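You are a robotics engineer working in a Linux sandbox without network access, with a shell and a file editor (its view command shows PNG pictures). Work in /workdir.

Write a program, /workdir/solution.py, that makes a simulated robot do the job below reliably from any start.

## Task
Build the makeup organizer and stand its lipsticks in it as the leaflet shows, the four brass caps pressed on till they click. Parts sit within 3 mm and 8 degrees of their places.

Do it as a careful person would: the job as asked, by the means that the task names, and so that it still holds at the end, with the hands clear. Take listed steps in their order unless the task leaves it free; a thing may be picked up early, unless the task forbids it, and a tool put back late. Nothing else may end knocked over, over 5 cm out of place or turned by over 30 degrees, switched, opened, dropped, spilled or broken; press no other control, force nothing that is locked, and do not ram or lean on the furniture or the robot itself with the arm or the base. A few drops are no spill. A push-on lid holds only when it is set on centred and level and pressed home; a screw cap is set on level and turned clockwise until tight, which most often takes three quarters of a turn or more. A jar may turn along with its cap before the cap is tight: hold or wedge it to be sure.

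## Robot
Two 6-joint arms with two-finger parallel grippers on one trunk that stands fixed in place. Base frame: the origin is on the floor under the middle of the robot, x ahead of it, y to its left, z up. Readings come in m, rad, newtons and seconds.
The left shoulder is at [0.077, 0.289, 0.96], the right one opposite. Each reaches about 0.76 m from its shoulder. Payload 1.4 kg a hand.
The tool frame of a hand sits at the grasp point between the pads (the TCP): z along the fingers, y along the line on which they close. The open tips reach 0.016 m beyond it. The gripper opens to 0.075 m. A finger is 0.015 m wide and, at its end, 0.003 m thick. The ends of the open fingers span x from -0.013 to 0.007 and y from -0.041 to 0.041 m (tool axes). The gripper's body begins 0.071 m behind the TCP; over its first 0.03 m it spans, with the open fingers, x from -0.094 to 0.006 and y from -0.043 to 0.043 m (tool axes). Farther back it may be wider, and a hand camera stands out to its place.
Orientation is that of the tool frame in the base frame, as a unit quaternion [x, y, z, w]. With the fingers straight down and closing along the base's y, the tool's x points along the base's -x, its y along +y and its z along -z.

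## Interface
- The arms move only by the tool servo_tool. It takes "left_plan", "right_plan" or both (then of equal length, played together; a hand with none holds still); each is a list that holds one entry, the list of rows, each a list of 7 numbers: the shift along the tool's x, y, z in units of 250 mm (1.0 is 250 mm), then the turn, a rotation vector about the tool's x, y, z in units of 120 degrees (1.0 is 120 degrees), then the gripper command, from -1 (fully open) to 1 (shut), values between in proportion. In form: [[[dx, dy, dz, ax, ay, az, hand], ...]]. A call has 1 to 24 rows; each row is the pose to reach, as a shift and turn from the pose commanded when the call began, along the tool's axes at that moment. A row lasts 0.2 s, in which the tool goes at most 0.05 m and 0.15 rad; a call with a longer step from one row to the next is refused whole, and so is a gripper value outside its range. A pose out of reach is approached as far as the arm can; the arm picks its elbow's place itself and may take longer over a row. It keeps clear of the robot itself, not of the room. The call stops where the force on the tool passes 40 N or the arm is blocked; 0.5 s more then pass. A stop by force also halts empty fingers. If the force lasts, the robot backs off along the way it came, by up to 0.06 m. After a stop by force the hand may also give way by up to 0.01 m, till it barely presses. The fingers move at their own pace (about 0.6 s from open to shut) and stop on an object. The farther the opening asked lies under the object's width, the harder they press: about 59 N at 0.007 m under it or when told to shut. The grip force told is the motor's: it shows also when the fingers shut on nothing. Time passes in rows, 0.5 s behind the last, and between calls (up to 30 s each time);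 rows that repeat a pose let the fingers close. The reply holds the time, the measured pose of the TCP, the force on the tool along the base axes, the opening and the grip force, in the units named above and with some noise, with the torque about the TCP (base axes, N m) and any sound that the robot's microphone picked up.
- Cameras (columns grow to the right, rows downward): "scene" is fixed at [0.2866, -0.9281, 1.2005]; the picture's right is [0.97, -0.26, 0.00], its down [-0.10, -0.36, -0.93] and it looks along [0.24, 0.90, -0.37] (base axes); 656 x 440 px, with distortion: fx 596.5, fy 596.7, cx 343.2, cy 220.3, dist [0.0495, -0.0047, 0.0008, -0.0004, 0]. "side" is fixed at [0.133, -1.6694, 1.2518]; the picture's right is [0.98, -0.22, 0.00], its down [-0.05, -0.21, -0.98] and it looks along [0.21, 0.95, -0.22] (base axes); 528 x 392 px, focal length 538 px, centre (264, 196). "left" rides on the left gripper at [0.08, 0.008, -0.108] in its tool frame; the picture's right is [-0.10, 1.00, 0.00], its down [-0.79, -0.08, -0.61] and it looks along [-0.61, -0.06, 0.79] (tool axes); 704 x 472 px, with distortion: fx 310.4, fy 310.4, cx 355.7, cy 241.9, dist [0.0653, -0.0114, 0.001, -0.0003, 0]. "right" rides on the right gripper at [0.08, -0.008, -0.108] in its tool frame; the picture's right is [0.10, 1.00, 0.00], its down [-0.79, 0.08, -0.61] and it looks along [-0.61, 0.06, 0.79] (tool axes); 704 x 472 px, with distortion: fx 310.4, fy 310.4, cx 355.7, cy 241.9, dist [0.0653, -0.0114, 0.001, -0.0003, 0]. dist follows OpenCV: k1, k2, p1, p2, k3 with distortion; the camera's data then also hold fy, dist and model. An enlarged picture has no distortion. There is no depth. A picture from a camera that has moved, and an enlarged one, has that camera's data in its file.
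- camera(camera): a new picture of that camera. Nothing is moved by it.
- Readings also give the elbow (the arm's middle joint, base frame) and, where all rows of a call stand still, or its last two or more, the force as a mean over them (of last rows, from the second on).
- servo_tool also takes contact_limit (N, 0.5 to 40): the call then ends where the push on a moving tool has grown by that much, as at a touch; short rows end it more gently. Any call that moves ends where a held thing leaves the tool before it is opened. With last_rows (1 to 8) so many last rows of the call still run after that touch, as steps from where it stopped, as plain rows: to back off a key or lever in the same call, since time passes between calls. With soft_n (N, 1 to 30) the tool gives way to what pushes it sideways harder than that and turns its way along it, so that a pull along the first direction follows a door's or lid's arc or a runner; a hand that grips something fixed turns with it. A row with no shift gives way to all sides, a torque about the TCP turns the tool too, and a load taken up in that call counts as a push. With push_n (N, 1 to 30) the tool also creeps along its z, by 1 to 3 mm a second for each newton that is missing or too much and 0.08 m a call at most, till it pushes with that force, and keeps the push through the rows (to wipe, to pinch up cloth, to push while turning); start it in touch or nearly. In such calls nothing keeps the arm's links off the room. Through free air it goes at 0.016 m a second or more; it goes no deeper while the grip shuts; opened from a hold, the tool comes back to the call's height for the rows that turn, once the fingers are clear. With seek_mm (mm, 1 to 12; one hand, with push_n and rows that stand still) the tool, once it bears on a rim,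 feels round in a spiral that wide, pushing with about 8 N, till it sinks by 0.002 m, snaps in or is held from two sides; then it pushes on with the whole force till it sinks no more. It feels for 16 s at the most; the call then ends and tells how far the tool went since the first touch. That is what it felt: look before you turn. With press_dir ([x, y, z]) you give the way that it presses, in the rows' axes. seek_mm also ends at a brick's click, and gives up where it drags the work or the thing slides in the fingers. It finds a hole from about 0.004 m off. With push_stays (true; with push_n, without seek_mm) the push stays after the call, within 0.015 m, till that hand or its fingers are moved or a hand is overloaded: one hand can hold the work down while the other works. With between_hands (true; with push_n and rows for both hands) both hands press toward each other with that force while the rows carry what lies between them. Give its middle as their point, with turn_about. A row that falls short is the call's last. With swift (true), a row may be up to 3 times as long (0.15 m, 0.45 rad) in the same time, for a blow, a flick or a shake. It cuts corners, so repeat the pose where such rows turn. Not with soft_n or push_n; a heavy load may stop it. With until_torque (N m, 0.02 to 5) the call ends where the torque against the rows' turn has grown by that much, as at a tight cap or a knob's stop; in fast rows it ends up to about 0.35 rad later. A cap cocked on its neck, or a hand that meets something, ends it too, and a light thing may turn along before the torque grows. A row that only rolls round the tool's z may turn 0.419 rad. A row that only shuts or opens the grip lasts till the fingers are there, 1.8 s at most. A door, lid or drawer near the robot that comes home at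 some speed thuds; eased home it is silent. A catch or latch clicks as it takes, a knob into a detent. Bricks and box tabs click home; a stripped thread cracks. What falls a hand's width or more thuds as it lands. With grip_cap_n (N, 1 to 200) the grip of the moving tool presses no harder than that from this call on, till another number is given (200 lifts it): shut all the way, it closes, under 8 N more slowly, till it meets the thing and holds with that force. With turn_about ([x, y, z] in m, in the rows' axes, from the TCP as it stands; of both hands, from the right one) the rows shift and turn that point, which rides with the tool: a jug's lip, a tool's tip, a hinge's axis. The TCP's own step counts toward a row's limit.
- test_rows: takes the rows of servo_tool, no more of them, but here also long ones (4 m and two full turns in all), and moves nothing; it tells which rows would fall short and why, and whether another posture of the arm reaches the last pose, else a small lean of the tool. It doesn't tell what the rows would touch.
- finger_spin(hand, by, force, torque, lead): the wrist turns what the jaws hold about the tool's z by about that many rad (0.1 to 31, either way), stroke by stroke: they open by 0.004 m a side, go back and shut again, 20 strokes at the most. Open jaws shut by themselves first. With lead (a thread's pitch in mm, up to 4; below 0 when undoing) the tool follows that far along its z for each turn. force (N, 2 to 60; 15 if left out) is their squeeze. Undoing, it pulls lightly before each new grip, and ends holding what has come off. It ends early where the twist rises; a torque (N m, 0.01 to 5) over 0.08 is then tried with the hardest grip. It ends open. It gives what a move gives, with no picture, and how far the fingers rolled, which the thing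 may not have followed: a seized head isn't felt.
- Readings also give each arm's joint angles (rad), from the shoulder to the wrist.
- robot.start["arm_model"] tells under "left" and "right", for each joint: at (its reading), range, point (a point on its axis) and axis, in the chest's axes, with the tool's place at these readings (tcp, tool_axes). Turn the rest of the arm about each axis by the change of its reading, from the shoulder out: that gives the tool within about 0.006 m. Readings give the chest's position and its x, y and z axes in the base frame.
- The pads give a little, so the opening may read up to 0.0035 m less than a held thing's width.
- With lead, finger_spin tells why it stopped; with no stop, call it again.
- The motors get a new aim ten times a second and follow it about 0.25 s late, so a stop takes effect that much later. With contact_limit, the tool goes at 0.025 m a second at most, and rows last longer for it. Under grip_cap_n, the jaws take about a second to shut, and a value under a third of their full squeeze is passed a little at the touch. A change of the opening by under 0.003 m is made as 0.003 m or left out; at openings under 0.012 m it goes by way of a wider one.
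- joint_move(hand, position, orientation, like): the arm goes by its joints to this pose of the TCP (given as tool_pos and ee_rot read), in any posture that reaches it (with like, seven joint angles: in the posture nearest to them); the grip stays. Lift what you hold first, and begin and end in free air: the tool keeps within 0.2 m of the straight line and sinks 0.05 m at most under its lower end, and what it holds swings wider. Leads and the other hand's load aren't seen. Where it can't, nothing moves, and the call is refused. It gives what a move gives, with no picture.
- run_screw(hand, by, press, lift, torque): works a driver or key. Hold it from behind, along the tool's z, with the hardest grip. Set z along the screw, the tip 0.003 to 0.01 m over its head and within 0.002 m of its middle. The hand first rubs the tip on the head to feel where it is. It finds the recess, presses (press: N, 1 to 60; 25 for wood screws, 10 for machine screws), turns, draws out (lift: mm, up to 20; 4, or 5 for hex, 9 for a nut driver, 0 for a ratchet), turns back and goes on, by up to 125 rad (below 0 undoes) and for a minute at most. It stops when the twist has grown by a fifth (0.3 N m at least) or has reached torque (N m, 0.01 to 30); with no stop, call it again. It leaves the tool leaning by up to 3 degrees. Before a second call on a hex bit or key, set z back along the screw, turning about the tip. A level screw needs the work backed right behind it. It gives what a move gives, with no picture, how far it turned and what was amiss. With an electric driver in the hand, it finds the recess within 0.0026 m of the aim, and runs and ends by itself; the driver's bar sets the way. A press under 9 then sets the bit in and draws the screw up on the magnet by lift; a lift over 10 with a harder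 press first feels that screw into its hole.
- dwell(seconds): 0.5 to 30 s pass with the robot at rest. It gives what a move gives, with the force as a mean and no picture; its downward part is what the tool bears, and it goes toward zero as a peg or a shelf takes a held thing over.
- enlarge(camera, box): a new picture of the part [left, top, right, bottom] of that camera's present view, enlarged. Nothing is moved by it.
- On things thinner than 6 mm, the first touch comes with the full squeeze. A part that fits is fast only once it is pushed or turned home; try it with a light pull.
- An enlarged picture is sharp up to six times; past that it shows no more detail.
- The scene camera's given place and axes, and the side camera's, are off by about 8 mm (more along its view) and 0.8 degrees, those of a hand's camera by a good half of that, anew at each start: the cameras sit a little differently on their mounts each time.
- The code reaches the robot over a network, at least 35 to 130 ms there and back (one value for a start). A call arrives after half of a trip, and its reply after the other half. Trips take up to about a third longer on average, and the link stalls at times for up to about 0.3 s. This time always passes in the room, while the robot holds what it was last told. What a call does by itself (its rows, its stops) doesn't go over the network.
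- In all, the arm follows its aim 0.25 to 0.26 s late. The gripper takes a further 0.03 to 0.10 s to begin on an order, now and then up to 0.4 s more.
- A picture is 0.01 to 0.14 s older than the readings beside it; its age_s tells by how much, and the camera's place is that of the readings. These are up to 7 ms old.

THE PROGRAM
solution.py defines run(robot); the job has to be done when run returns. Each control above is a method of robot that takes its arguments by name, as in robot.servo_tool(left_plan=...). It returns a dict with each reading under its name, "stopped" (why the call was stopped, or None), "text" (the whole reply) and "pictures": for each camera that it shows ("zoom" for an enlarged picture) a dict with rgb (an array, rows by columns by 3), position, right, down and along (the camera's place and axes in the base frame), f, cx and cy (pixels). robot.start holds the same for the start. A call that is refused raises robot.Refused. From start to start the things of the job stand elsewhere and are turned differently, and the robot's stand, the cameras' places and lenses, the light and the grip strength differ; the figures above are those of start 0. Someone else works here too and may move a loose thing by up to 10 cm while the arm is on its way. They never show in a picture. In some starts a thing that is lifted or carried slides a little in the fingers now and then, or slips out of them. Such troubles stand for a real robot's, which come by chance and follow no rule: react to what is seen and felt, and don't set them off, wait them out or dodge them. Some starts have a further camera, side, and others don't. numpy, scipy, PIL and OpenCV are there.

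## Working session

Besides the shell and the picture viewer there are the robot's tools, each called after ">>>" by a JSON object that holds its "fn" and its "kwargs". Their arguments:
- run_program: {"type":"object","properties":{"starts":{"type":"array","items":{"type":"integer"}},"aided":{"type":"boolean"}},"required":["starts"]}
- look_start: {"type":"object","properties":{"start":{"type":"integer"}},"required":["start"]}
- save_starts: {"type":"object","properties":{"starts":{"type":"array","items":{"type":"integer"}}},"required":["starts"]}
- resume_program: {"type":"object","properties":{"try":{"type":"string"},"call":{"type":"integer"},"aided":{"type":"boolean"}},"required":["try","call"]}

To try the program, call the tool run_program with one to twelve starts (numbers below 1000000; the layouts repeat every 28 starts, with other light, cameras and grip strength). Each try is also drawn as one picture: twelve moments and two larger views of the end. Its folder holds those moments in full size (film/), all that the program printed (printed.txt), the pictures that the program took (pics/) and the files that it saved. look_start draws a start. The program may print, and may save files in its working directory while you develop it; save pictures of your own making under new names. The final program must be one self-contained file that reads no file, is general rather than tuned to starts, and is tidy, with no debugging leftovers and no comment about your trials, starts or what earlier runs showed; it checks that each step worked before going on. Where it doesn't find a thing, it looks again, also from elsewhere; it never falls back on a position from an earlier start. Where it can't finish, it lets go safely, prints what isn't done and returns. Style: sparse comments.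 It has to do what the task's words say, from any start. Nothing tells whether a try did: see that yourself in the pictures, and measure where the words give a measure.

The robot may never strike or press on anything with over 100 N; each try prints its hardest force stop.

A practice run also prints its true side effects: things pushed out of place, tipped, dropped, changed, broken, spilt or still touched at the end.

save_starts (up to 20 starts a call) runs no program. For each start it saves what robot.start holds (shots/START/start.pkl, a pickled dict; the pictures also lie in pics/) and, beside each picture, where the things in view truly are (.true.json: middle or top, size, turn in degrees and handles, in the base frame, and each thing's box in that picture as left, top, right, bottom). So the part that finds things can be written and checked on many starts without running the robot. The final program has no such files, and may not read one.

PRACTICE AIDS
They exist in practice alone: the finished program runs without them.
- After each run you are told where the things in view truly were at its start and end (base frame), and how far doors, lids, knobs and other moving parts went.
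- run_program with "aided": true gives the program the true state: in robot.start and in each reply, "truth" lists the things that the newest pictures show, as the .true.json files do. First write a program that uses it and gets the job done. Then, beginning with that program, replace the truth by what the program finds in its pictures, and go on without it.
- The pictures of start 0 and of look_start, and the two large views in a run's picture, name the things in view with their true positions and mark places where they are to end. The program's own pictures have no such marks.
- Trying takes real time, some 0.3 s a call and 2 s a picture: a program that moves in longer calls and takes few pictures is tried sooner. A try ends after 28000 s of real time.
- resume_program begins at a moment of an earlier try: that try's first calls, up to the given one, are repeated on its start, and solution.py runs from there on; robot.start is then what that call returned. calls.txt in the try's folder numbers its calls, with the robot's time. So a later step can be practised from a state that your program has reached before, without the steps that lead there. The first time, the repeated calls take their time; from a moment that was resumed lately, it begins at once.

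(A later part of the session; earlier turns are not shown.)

View /tmp/a.png

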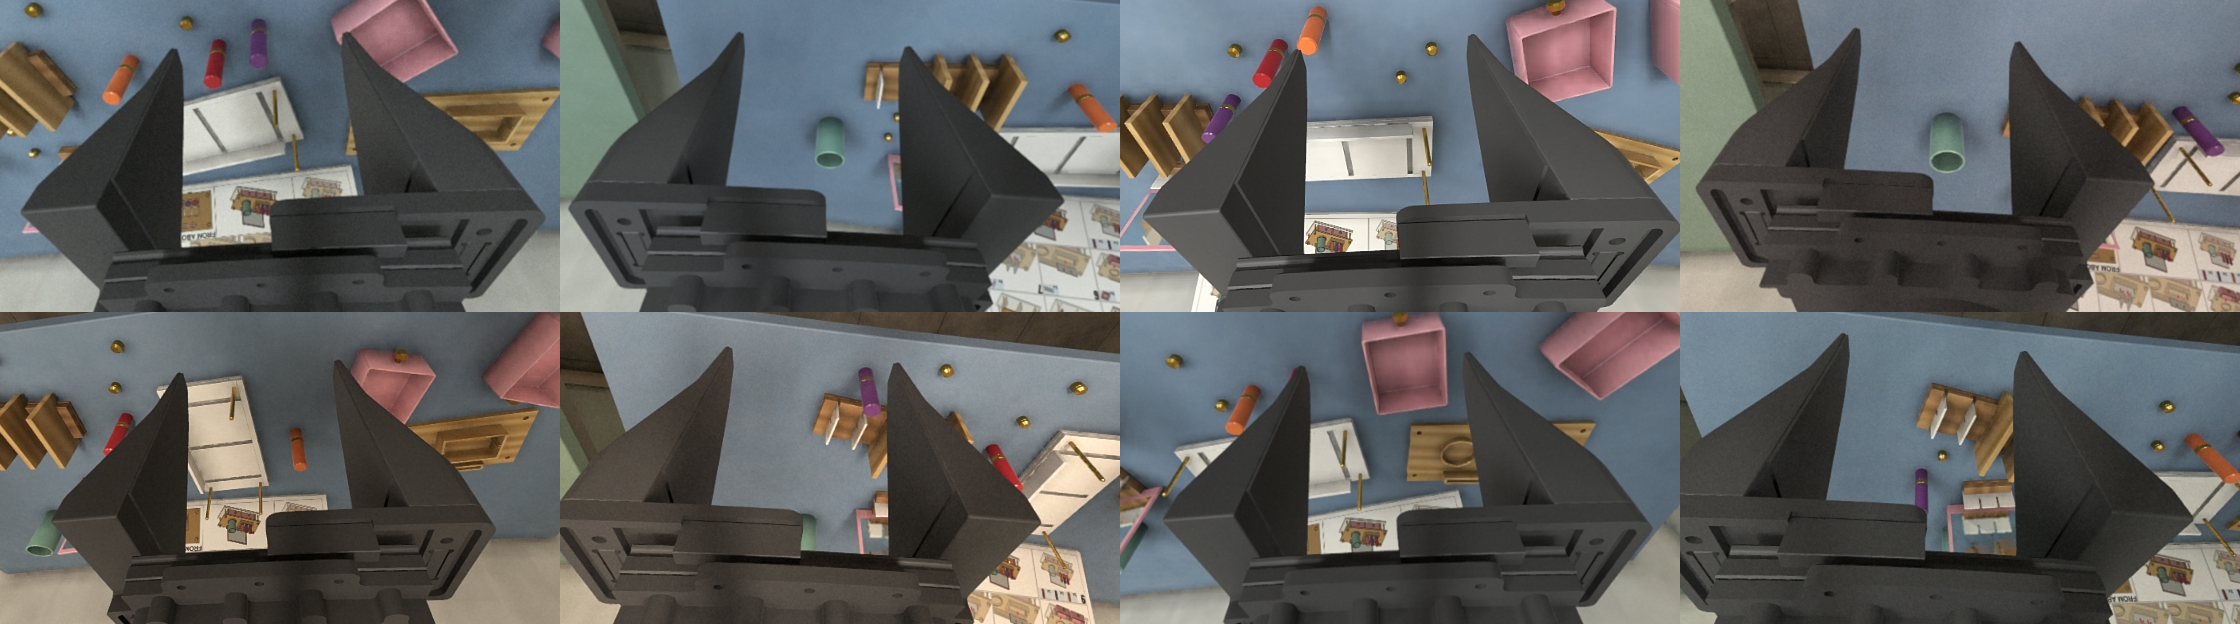

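```bash
cd /workdir; ls; ls dev runs; cat dev/lib0.py
```

```text
dev
pics
runs
shots
solution.py
start0
dev:
cad.py
cadfit.py
calib1.py
calib2.py
calib3.py
calib4.py
dyn.py
kin.py
lib0.py
mont.py
truth.py
v0.py

runs:
003_start10
004_start0
005_start0
005_start28
006_start0
007_start0
007_start15
007_start3
007_start4
import cv2, numpy as np, time, pickle
from scipy.spatial.transform import Rotation as Ro
np.set_printoptions(precision=4,suppress=True,linewidth=200)
def rot(v): return Ro.from_rotvec(v).as_matrix()
def tool(yaw,tilt,side=0):
    return rot([0,0,np.radians(yaw)])@rot([np.radians(side),0,0])@rot([0,-np.radians(tilt),0])@np.diag([-1.,1,-1])
def ik(h,p,R):
    s=1 if h=='left' else -1
    W=np.array(p)-.1663*R[:,2]-.044*R[:,0]-[.06,.3*s,.96]
    ph=np.arctan2(W[1],W[0]); r=np.array([np.cos(ph),np.sin(ph),0]); t=np.array([-r[1],r[0],0])
    z=R[:,2]; pit=np.arctan2(z@r,-z[2]); a=np.arcsin(z@t)
    u=np.hypot(W[0],W[1])-.02-.074*np.sin(pit); v=W[2]+.074*np.cos(pit)
    D=np.hypot(u,v); L1,L2=.264,np.hypot(.245,.06)
    if D>L1+L2: return None,D
    q2=np.arctan2(u,v)-np.arccos((D*D+L1*L1-L2*L2)/(2*D*L1))
    q3=np.arccos((D*D-L1*L1-L2*L2)/(2*L1*L2))+np.arctan2(.06,.245)
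    q4=np.pi-pit-q2-q3
    n=r*np.cos(pit)+np.array([0,0,1])*np.sin(pit)
    q6=np.arctan2(np.cross(-n,R[:,0])@-z,-n@R[:,0])
    return np.array([-s*ph,q2,q3,q4,np.pi/2+s*a,s*q6]),D
LO=np.array([-2.583,-1.536,.035,-1.536,.035,-2.06]);HI=np.array([3.019,2.059,3.054,1.536,3.107,2.06])
def ok(h,p,R,m=.03):
    q,D=ik(h,p,R); return q is not None and D<.508 and (q>LO+m).all() and (q<HI-m).all()
def proj(pic,X):
    X=np.atleast_2d(X)-pic['position']; z=X@pic['along']; x=X@pic['right']/z; y=X@pic['down']/z
    if 'dist' in pic:
        k1,k2,p1,p2,_=pic['dist']; r2=x*x+y*y; g=1+k1*r2+k2*r2*r2
        x,y=x*g+2*p1*x*y+p2*(r2+2*x*x),y*g+p1*(r2+2*y*y)+2*p2*x*y
    return np.c_[pic['f']*x+pic['cx'],pic.get('fy',pic['f'])*y+pic['cy']]
class Bot:
    def __init__(s,robot): s.robot=robot; s.r=robot.start; s.log=[]; s.n=0; s.g={'left':-1,'right':-1}
    def call(s,n,**k):
        t=time.time(); r=getattr(s.robot,n)(**k)
        if 'left_tool_pos' in r: s.r=r
        s.log.append((n,k,{a:b for a,b in r.items() if a!='pictures'},{c:{a:b for a,b in p.items() if a!='rgb'} for c,p in r['pictures'].items()},time.time()-t))
        if r['stopped']: print('STOP',r['stopped'])
        return r
    def pose(s,h): return np.array(s.r[h+'_tool_pos']),Ro.from_quat(s.r[h+'_ee_rot']).as_matrix()
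    def move(s,h,p,R=None,g=None,step=.04,hold=0,**k):
        p0,R0=s.pose(h)
        if R is None: R=R0
        if g is not None: s.g[h]=g
        d=R0.T@(np.array(p)-p0); w=Ro.from_matrix(R0.T@R).as_rotvec()
        n=min(24-hold,int(max(np.linalg.norm(d)/step,np.linalg.norm(w)/.14))+1)
        rows=[[*(d*min(i+1,n)/n/.25),*(w*min(i+1,n)/n/np.radians(120)),s.g[h]] for i in range(n+hold)]
        return s.call('servo_tool',**{h+'_plan':[[[float(x) for x in q] for q in rows]]},**k)
    def rel(s,h,d,w=(0,0,0),g=None,step=.04,hold=0,**k):
        p,R=s.pose(h); return s.move(h,p+d,rot(np.radians(w))@R,g,step,hold,**k)
    def jm(s,h,p,R):
        try: return s.call('joint_move',hand=h,position=[float(x) for x in p],orientation=[float(x) for x in Ro.from_matrix(R).as_quat()])
        except s.robot.Refused as e: print('refused',e)
    def cam(s,c): return s.call('camera',camera=c)['pictures'][c]
    def zoom(s,c,box): return s.call('enlarge',camera=c,box=[int(b) for b in box])['pictures']['zoom']
    def zoomat(s,c,pic,P,rad):
        u=proj(pic,P)[0]; r=pic['f']*rad/((np.array(P)-pic['position'])@pic['along']); H,W=pic['rgb'].shape[:2]
        r=min(r,H/2); u=np.clip(u,[r*1.49,r],[W-r*1.49,H-r])
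        return s.zoom(c,[u[0]-r*1.49,u[1]-r,u[0]+r*1.49,u[1]+r])
    def view(s,h,P,yaw,tilt,dist,up=15,side=0):
        R=tool(yaw,tilt,side); a=np.radians(37.6-up)
        d=R@[-np.sin(a),0,np.cos(a)]
        p=np.array(P)-d*dist-R@[.08,0,-.108]
        if not ok(h,p,R): print('unreachable',h,P,yaw,tilt,dist,p,ik(h,p,R)); return False
        return s.jm(h,p,R) is not None
    def save(s): pickle.dump(s.log,open('log.pkl','wb'))
def truth(r,name): return sorted([t for t in r['truth'] if name in t['name']],key=lambda t:t['centre'][1])
```

```bash
cd /workdir; cat dev/v0.py; cat dev/cad.py; cat dev/truth.py; cat dev/mont.py
```

```text
import cv2, numpy as np, json
from scipy.spatial.transform import Rotation
np.set_printoptions(precision=4,suppress=True,linewidth=200)
MM=1e-3; DEG=np.pi/180
EX,EY,EZ=np.eye(3)
def rot(v): return cv2.Rodrigues(np.asarray(v,float))[0]
def rotvec(R): return Rotation.from_matrix(R).as_rotvec()
def pose(p=(0,0,0),R=np.eye(3)):
    T=np.eye(4); T[:3,:3]=R; T[:3,3]=p; return T
def inv(T): return pose(-T[:3,:3].T@T[:3,3],T[:3,:3].T)
def apply(T,X): return np.asarray(X)@T[:3,:3].T+T[:3,3]
def step(d): return pose(d[:3],rot(d[3:]))
def unit(v): return v/np.maximum(np.linalg.norm(v,axis=-1,keepdims=True),1e-12)
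def flat(x,y,z,yaw): return pose((x,y,z),rot(EZ*yaw))

class Shape:
    def __init__(self,boxes=(),lathes=(),bevel=.5,pitch=2.):
        self.boxes=np.array(boxes,float).reshape(-1,3,2)*MM
        self.lathes=[(pose(np.array(o)*MM,rot(r)),np.array(p,float)*MM) for o,r,p in lathes]
        self.bevel=bevel*MM; self.pitch=pitch*MM
        rows=[]
        for b in self.boxes:
            for k in range(3):
                i,j=(k+1)%3,(k+2)%3
                n=max(2,int((b[k,1]-b[k,0])/self.pitch+.6137))
                for si in(0,1):
                    for sj in(0,1):
                        P=np.zeros((n,3)); P[:,i]=b[i,si]; P[:,j]=b[j,sj]
                        P[:,k]=b[k,0]+(np.arange(n)+.5)/n*(b[k,1]-b[k,0])
                        u,v=np.eye(3)[i]*(2*si-1),np.eye(3)[j]*(2*sj-1)
                        full=[self.inside(P+2e-4*(a*u+c*v)) for a,c in((1,-1),(-1,1),(1,1))]
                        keep=~(full[0]|full[1]|full[2])
                        rows.append(np.c_[P,np.tile([*np.eye(3)[k],*u,*v,self.bevel,len(rows)],(n,1))][keep])
        for T,prof in self.lathes:
            nrm=unit(np.diff(prof,axis=0)[:,::-1]*[1,-1])
            for k,(r,h) in enumerate(prof):
                if r<=0: continue
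                n=16 if r<.005 else 32 if r<.015 else 72
                a=np.arange(n)*2*np.pi/n; e=np.c_[np.cos(a),np.sin(a),0*a]
                n1,n2=(e*m[0]+EZ*m[1] for m in(nrm[max(k-1,0)],nrm[min(k,len(nrm)-1)]))
                R=T[:3,:3].T
                rows.append(np.c_[apply(T,e*r+EZ*h),np.cross(EZ,e)@R,n1@R,n2@R,0*a,len(rows)+0*a])
        self.edges=np.vstack(rows); self.count=len(rows)
    def inside(self,X):
        X=X[:,None]; return((X>self.boxes[:,:,0])&(X<self.boxes[:,:,1])).all(2).any(1)
    def outline(self,eye):
        E=self.edges; P,t,n1,n2,r,k=E[:,:3],E[:,3:6],E[:,6:9],E[:,9:12],E[:,12:13],E[:,13]
        v=eye-P; f1,f2=(v*n1).sum(1)>0,(v*n2).sum(1)>0
        m=unit(np.cross(t,v)); m*=np.sign((m*(n1+n2)).sum(1))[:,None]
        rim=f1^f2
        P=P+r*(np.where(rim[:,None],m,unit(n1+n2))-n1-n2)
        rows=[np.c_[P,t,m*rim[:,None],k,f1|f2]]
        for T,prof in self.lathes:
            e=apply(inv(T),eye); rho=np.hypot(*e[:2]); az=np.arctan2(e[1],e[0])
            for (r0,h0),(r1,h1) in zip(prof,prof[1:]):
                if h1<=h0: continue
                c=(r0+(e[2]-h0)*(r1-r0)/(h1-h0))/rho
                n=max(1,int((h1-h0)/self.pitch*2+.6137)); s=(np.arange(n)[:,None]+.5)/n
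                for a in az+np.arccos(np.clip(c,-1,1))*np.array([1,-1]):
                    u=np.array([np.cos(a),np.sin(a),0]); A,B=apply(T,[u*r0+EZ*h0,u*r1+EZ*h1])
                    rows.append(np.c_[A+s*(B-A),np.tile([*unit(B-A),*T[:3,:3]@u,self.count+len(rows),abs(c)<1],(n,1))])
        return np.vstack(rows)
    def hides(self,eye,X,slack=1.0*MM):
        d=X-eye; far=1-slack/np.linalg.norm(d,axis=1); hit=np.zeros(len(X),bool)
        with np.errstate(all='ignore'):
            if len(self.boxes):
                b=self.boxes+np.array([1,-1])*(self.bevel*.45+5e-5)-eye[:,None]
                t=b[None]/d[:,None,:,None]
                lo,hi=t.min(3).max(2),t.max(3).min(2)
                hit|=((lo<hi)&(lo>0)&(lo<far[:,None])).any(1)
            for T,prof in self.lathes:
                e=apply(inv(T),eye); u=d@T[:3,:3]
                for (r0,h0),(r1,h1) in zip(prof,prof[1:]):
                    if h0==h1:
                        t=(h0-e[2])/u[:,2]; r=np.hypot(e[0]+t*u[:,0],e[1]+t*u[:,1])
                        hit|=(t>0)&(t<far)&(r>min(r0,r1))&(r<max(r0,r1)-1e-4)
                        continue
                    k=(r1-r0)/(h1-h0); r=r0-1e-4*np.sign(h1-h0)+k*(e[2]-h0); w=k*u[:,2]
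                    a=u[:,0]**2+u[:,1]**2-w*w; b=u[:,:2]@e[:2]-r*w; c=e[:2]@e[:2]-r*r
                    for s in(-1,1):
                        t=(-b+s*np.sqrt(b*b-a*c))/a; h=e[2]+t*u[:,2]
                        hit|=(t>0)&(t<far)&(h>min(h0,h1))&(h<max(h0,h1))
        return hit

class View:
    def __init__(self,pic):
        im=pic['rgb'].astype(np.float32); self.h,self.w=im.shape[:2]
        self.f=pic['f']; self.c=np.array([pic['cx'],pic['cy']])-.5
        self.ok=np.ones((self.h,self.w),np.uint8)
        if 'dist' in pic:
            K=np.array([[self.f,0,self.c[0]],[0,self.f,self.c[1]],[0,0,1]]); K0=K.copy(); K0[1,1]=pic['fy']
            mx,my=cv2.initUndistortRectifyMap(K0,np.array(pic['dist'],float),None,K,(self.w,self.h),cv2.CV_32FC1)
            im=cv2.remap(im,mx,my,cv2.INTER_CUBIC,borderMode=cv2.BORDER_REPLICATE)
            self.ok=((mx>0)&(my>0)&(mx<self.w-1)&(my<self.h-1)).astype(np.uint8)
        self.ok=cv2.erode(self.ok,np.ones((7,7),np.uint8),borderValue=0)
        self.raw=im; self.im=cv2.GaussianBlur(im,(0,0),.7)
        R=np.c_[pic['right'],pic['down'],pic['along']]; u,_,vt=np.linalg.svd(R)
        self.T=pose(pic['position'],u@vt)
    def px(self,C): return self.f*C[...,:2]/np.maximum(C[...,2:],1e-3)+self.c
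    def sees(self,u):
        i=np.round(u).astype(int); ins=(i>=0).all(-1)&(i[...,0]<self.w)&(i[...,1]<self.h)
        return ins&(self.ok[np.clip(i[...,1],0,self.h-1),np.clip(i[...,0],0,self.w-1)]>0)
    def grab(self,im,u):
        u=u.astype(np.float32); return cv2.remap(im,u[...,0],u[...,1],cv2.INTER_LINEAR,borderMode=cv2.BORDER_REPLICATE)
    def steps(self,u,n,reach):
        s=np.arange(-reach-2,reach+3); t=n[:,::-1]*[-1,1]
        line=u[:,None]+s[None,:,None]*n[:,None]
        I=sum(self.grab(self.im,line+k*t[:,None]) for k in(-1.5,0,1.5))/3
        g=np.linalg.norm(I[:,2:]-I[:,:-2],axis=2)
        a,b,c=g[:,:-2],g[:,1:-1],g[:,2:]
        peak=(b>a)&(b>=c)
        off=s[2:-2]+np.where(peak,.5*(a-c)/np.minimum(a-2*b+c,-1e-6),0)
        return off,np.where(peak,b/(np.linalg.norm(I[:,2:-2],axis=2)+40),0)

def samples(v,shape,T,others=()):
    """T: shape in the camera frame."""
    eye=inv(T)[:3,3]; O=shape.outline(eye); idx=np.flatnonzero(O[:,-1]>0)
    C=apply(T,O[idx,:3]); idx=idx[(C[:,2]>.02)&v.sees(v.px(C))]
    idx=idx[~shape.hides(eye,O[idx,:3])]
    for s,To in others:
        idx=idx[~s.hides(inv(To)[:3,3],apply(inv(To)@T,O[idx,:3]))]
    C=apply(T,O[idx,:3]); u=v.px(C); d=v.px(C+1e-4*O[idx,3:6]@T[:3,:3].T)-u
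    ok=np.linalg.norm(d,axis=1)>1e-4*v.f/C[:,2]*.25
    return idx[ok],C[ok],u[ok],unit(d[ok])[:,::-1]*[1,-1],O[idx[ok]]
def match(v,u,n,sig):
    off,g=v.steps(u,n,int(min(3*sig+2,40)))
    w=np.clip((g-.015)/.06,0,1)*(1+np.minimum(g,.3))*np.exp(-.5*(off/sig)**2)
    k=w.argmax(1); i=np.arange(len(u)); return off[i,k],np.minimum(w[i,k],1)
def jac(v,C,n):
    g=np.c_[n,-(n*C[:,:2]).sum(1)/C[:,2]]*(v.f/C[:,2:]); return np.c_[g,np.cross(C,g)]
def load(f):
    j=json.load(open(f[:-4]+'.json')); j['rgb']=cv2.imread(f)[...,::-1]; return j
def dark(v):
    m=(v.im.max(2)<72)&(v.im.max(2)-v.im.min(2)<16)
    m=cv2.morphologyEx(m.astype(np.uint8),cv2.MORPH_OPEN,np.ones((5,5),np.uint8))
    n,l,st,_=cv2.connectedComponentsWithStats(m); m=np.isin(l,[i for i in range(1,n) if st[i,1]+st[i,3]>=v.h-2 ])
    v.ok[cv2.dilate(m.astype(np.uint8),np.ones((11,11),np.uint8))>0]=0
def responses(v,blur):
    L=np.log(v.im+25); gx,gy=cv2.Sobel(L,cv2.CV_32F,1,0)/8,cv2.Sobel(L,cv2.CV_32F,0,1)/8
    xx,xy,yy=((a*b).sum(2) for a,b in((gx,gx),(gx,gy),(gy,gy)))
    m=np.sqrt(xx+yy)+1e-6; s=np.clip((m-.012)/.05,0,1)*(v.ok>0)/m**2
    A,B=(xx-yy)*s,2*xy*s
    return [cv2.GaussianBlur(x,(0,0),blur) for x in(A,B)]
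def shift(v,u,n,W,blur=1.5):
    A,B=[np.pad(x,W+1) for x in responses(v,blur)]; S=np.zeros((2*W+1,2*W+1),np.float32)
    for (x,y),(a,b) in list(zip(np.round(u).astype(int)+1,n))[::max(1,len(u)//600)]:
        S+=A[y:y+2*W+1,x:x+2*W+1]*(a*a-b*b)+B[y:y+2*W+1,x:x+2*W+1]*(2*a*b)
    y,x=np.unravel_index(S.argmax(),S.shape); return np.array([x-W,y-W]),S.max()/min(len(u),600)
def refine(v,shape,T,sigs=(8,6,4,4,3,3,2,2,1.5,1.5,1,1),others=()):
    for sig in sigs:
        idx,C,u,n,O=samples(v,shape,T,others); r,w=match(v,u,n,sig); J=jac(v,C,n)
        d=np.linalg.solve((J.T*w)@J+np.diag([1e4]*3+[1e3]*3),(J.T*w)@r); T=step(d)@T
    return T,w.mean(),np.sqrt((w*r*r).sum()/w.sum())
def draw(v,items,scale=1):
    im=cv2.resize(np.clip(v.raw,0,255).astype(np.uint8)[...,::-1],None,fx=scale,fy=scale,interpolation=cv2.INTER_CUBIC)
    for shape,T in items:
        idx,C,u,n,O=samples(v,shape,T,[x for x in items if x[1] is not T]); 
        if not len(u): continue
        r,w=match(v,u,n,1.5)
        for p,k in zip((u+.5)*scale-.5,w): cv2.circle(im,tuple(np.round(p*16).astype(int)),12,(0,255,0) if k>.3 else (0,0,255),-1,cv2.LINE_AA,4)
    return im
from v0 import *
Z=(0,0,0)
def base(T=14,g=4,gx=100,gw=4.5,gl=55.4,rx=122,ry=50,rr=2.9,rt=80,ch=1.2,wx=104,w0=57,w1=63.5,wt=37.5,z0=2.7,X=135,Y=65,bv=.5):
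    xs=[-X,-gx-gw,-gx+gw,-gw,gw,gx-gw,gx+gw,X]
    B=[(-X,X,-Y,Y,z0,T-g),(-X,X,-Y,-gl,T-g,T),(-X,X,gl,Y,T-g,T),(-wx,wx,w0,w1,T,wt)]+[(a,b,-gl,gl,T-g,T) for a,b in zip(xs[::2],xs[1::2])]
    return Shape(B,[((a*rx,b*ry,0),Z,[(rr,T),(rr,rt-ch),(rr-ch,rt),(0,rt)]) for a in(1,-1) for b in(1,-1)],bv,3)
def deck(T=8,hx=122,hy=50,hr=3.6,tx=-42,ty=-14,ta=41.8,tb=27.3,tw=4.2,tt=30,cx=58,cy=-12,ci=25.7,co=29.4,ct=17.6,my=46,ma=70.7,mb=2.8,mw=5.3,me=4.1,mt=24,ro=2.8,ri=1.85,rw=2.2,rt=29.3,X=135,Y=65,bv=.5):
    def fence(x,y,a,b,w,t,e): return [(x-a-e,x+a+e,y-b-w,y-b,T,t),(x-a-e,x+a+e,y+b,y+b+w,T,t),(x-a-e,x-a,y-b,y+b,T,t),(x+a,x+a+e,y-b,y+b,T,t)]
    B=[(-X,X,-Y,Y,0,T)]+fence(tx,ty,ta,tb,tw,tt,tw)+fence(0,my,ma,mb,mw,mt,me)
    B+=[(*x,*y,T,rt) for x in((tx-ta,tx-ta+ro),(tx+ta-ro,tx+ta)) for y in((ty-ri-rw,ty-ri),(ty+ri,ty+ri+rw))]
    L=[((a*hx,b*hy,0),Z,[(hr,T+.01),(hr,T)]) for a in(1,-1) for b in(1,-1)]+[((cx,cy,0),Z,[(co,T),(co,ct),(ci,ct),(ci,T)])]
    return Shape(B,L,bv,3)

def drawer(a=45,y0=-46,y1=62,h=47,w=2.5,kz=24,kr=7,kl=7,sr=3.5,sl=9,ch=2,bv=1):
    B=[(-a,a,y0,y1,0,2),(-a,a,y0,y0+w,0,h),(-a,a,y1-w,y1,0,h),(-a,-a+w,y0,y1,0,h),(a-w,a,y0,y1,0,h)]
    return Shape(B,[((0,y0,kz),(np.pi/2,0,0),[(sr,0),(sr,sl),(kr,sl),(kr,sl+kl-ch),(kr-ch,sl+kl),(0,sl+kl)])],bv,2)
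import json,glob,pickle,numpy as np
def things(s):
    d={}
    for f in glob.glob(f'/workdir/shots/{s}/pics/*.true.json'):
        for t in json.load(open(f))['things']:
            d[(t['name'],tuple(t.get('centre',t.get('top',[]))))]=t
    return [d[k] for k in sorted(d)]
if __name__=='__main__':
    for s in range(40):
        T=things(s)
        def g(n): return ' '.join('(%.2f %.2f %d)'%(t['centre'][0],t['centre'][1],t['yaw']) for t in T if n in t['name'])
        def h(n): return ' '.join('(%.2f %.2f)'%(t['centre'][0],t['centre'][1]) for t in T if n in t['name'])
        w=[t for t in T if 'wall' in t['name']]
        print(s,'B',g('base'),'D',g('deck'),'W',np.mean([t['centre'][:2] for t in w],0).round(2),w[0]['yaw'],'M',g('mirror'),'dr',g('drawer'),'cup',h('cup'),'L',h('lip'),'c',h('cap'),set(t['name'] for t in T)-set(t['name'] for t in things(0)) or '',set(t['foot_top_z'][0] for t in T if 'base' in t['name']))
import sys,cv2,numpy as np,os
# mont.py out cols width files...
out,cols,w=sys.argv[1],int(sys.argv[2]),int(sys.argv[3]); fs=sys.argv[4:]
ims=[]
for f in fs:
    im=cv2.imread(f); h=int(w*472/704)
    im=cv2.resize(im,(w,h),interpolation=cv2.INTER_AREA if im.shape[1]>w else cv2.INTER_CUBIC)
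    cv2.putText(im,os.path.basename(f)[:-4],(4,14),0,.5,(0,255,255),1,cv2.LINE_AA); ims.append(im)
while len(ims)%cols: ims.append(ims[0]*0)
cv2.imwrite(out,np.vstack([np.hstack(ims[i:i+cols]) for i in range(0,len(ims),cols)]))
```

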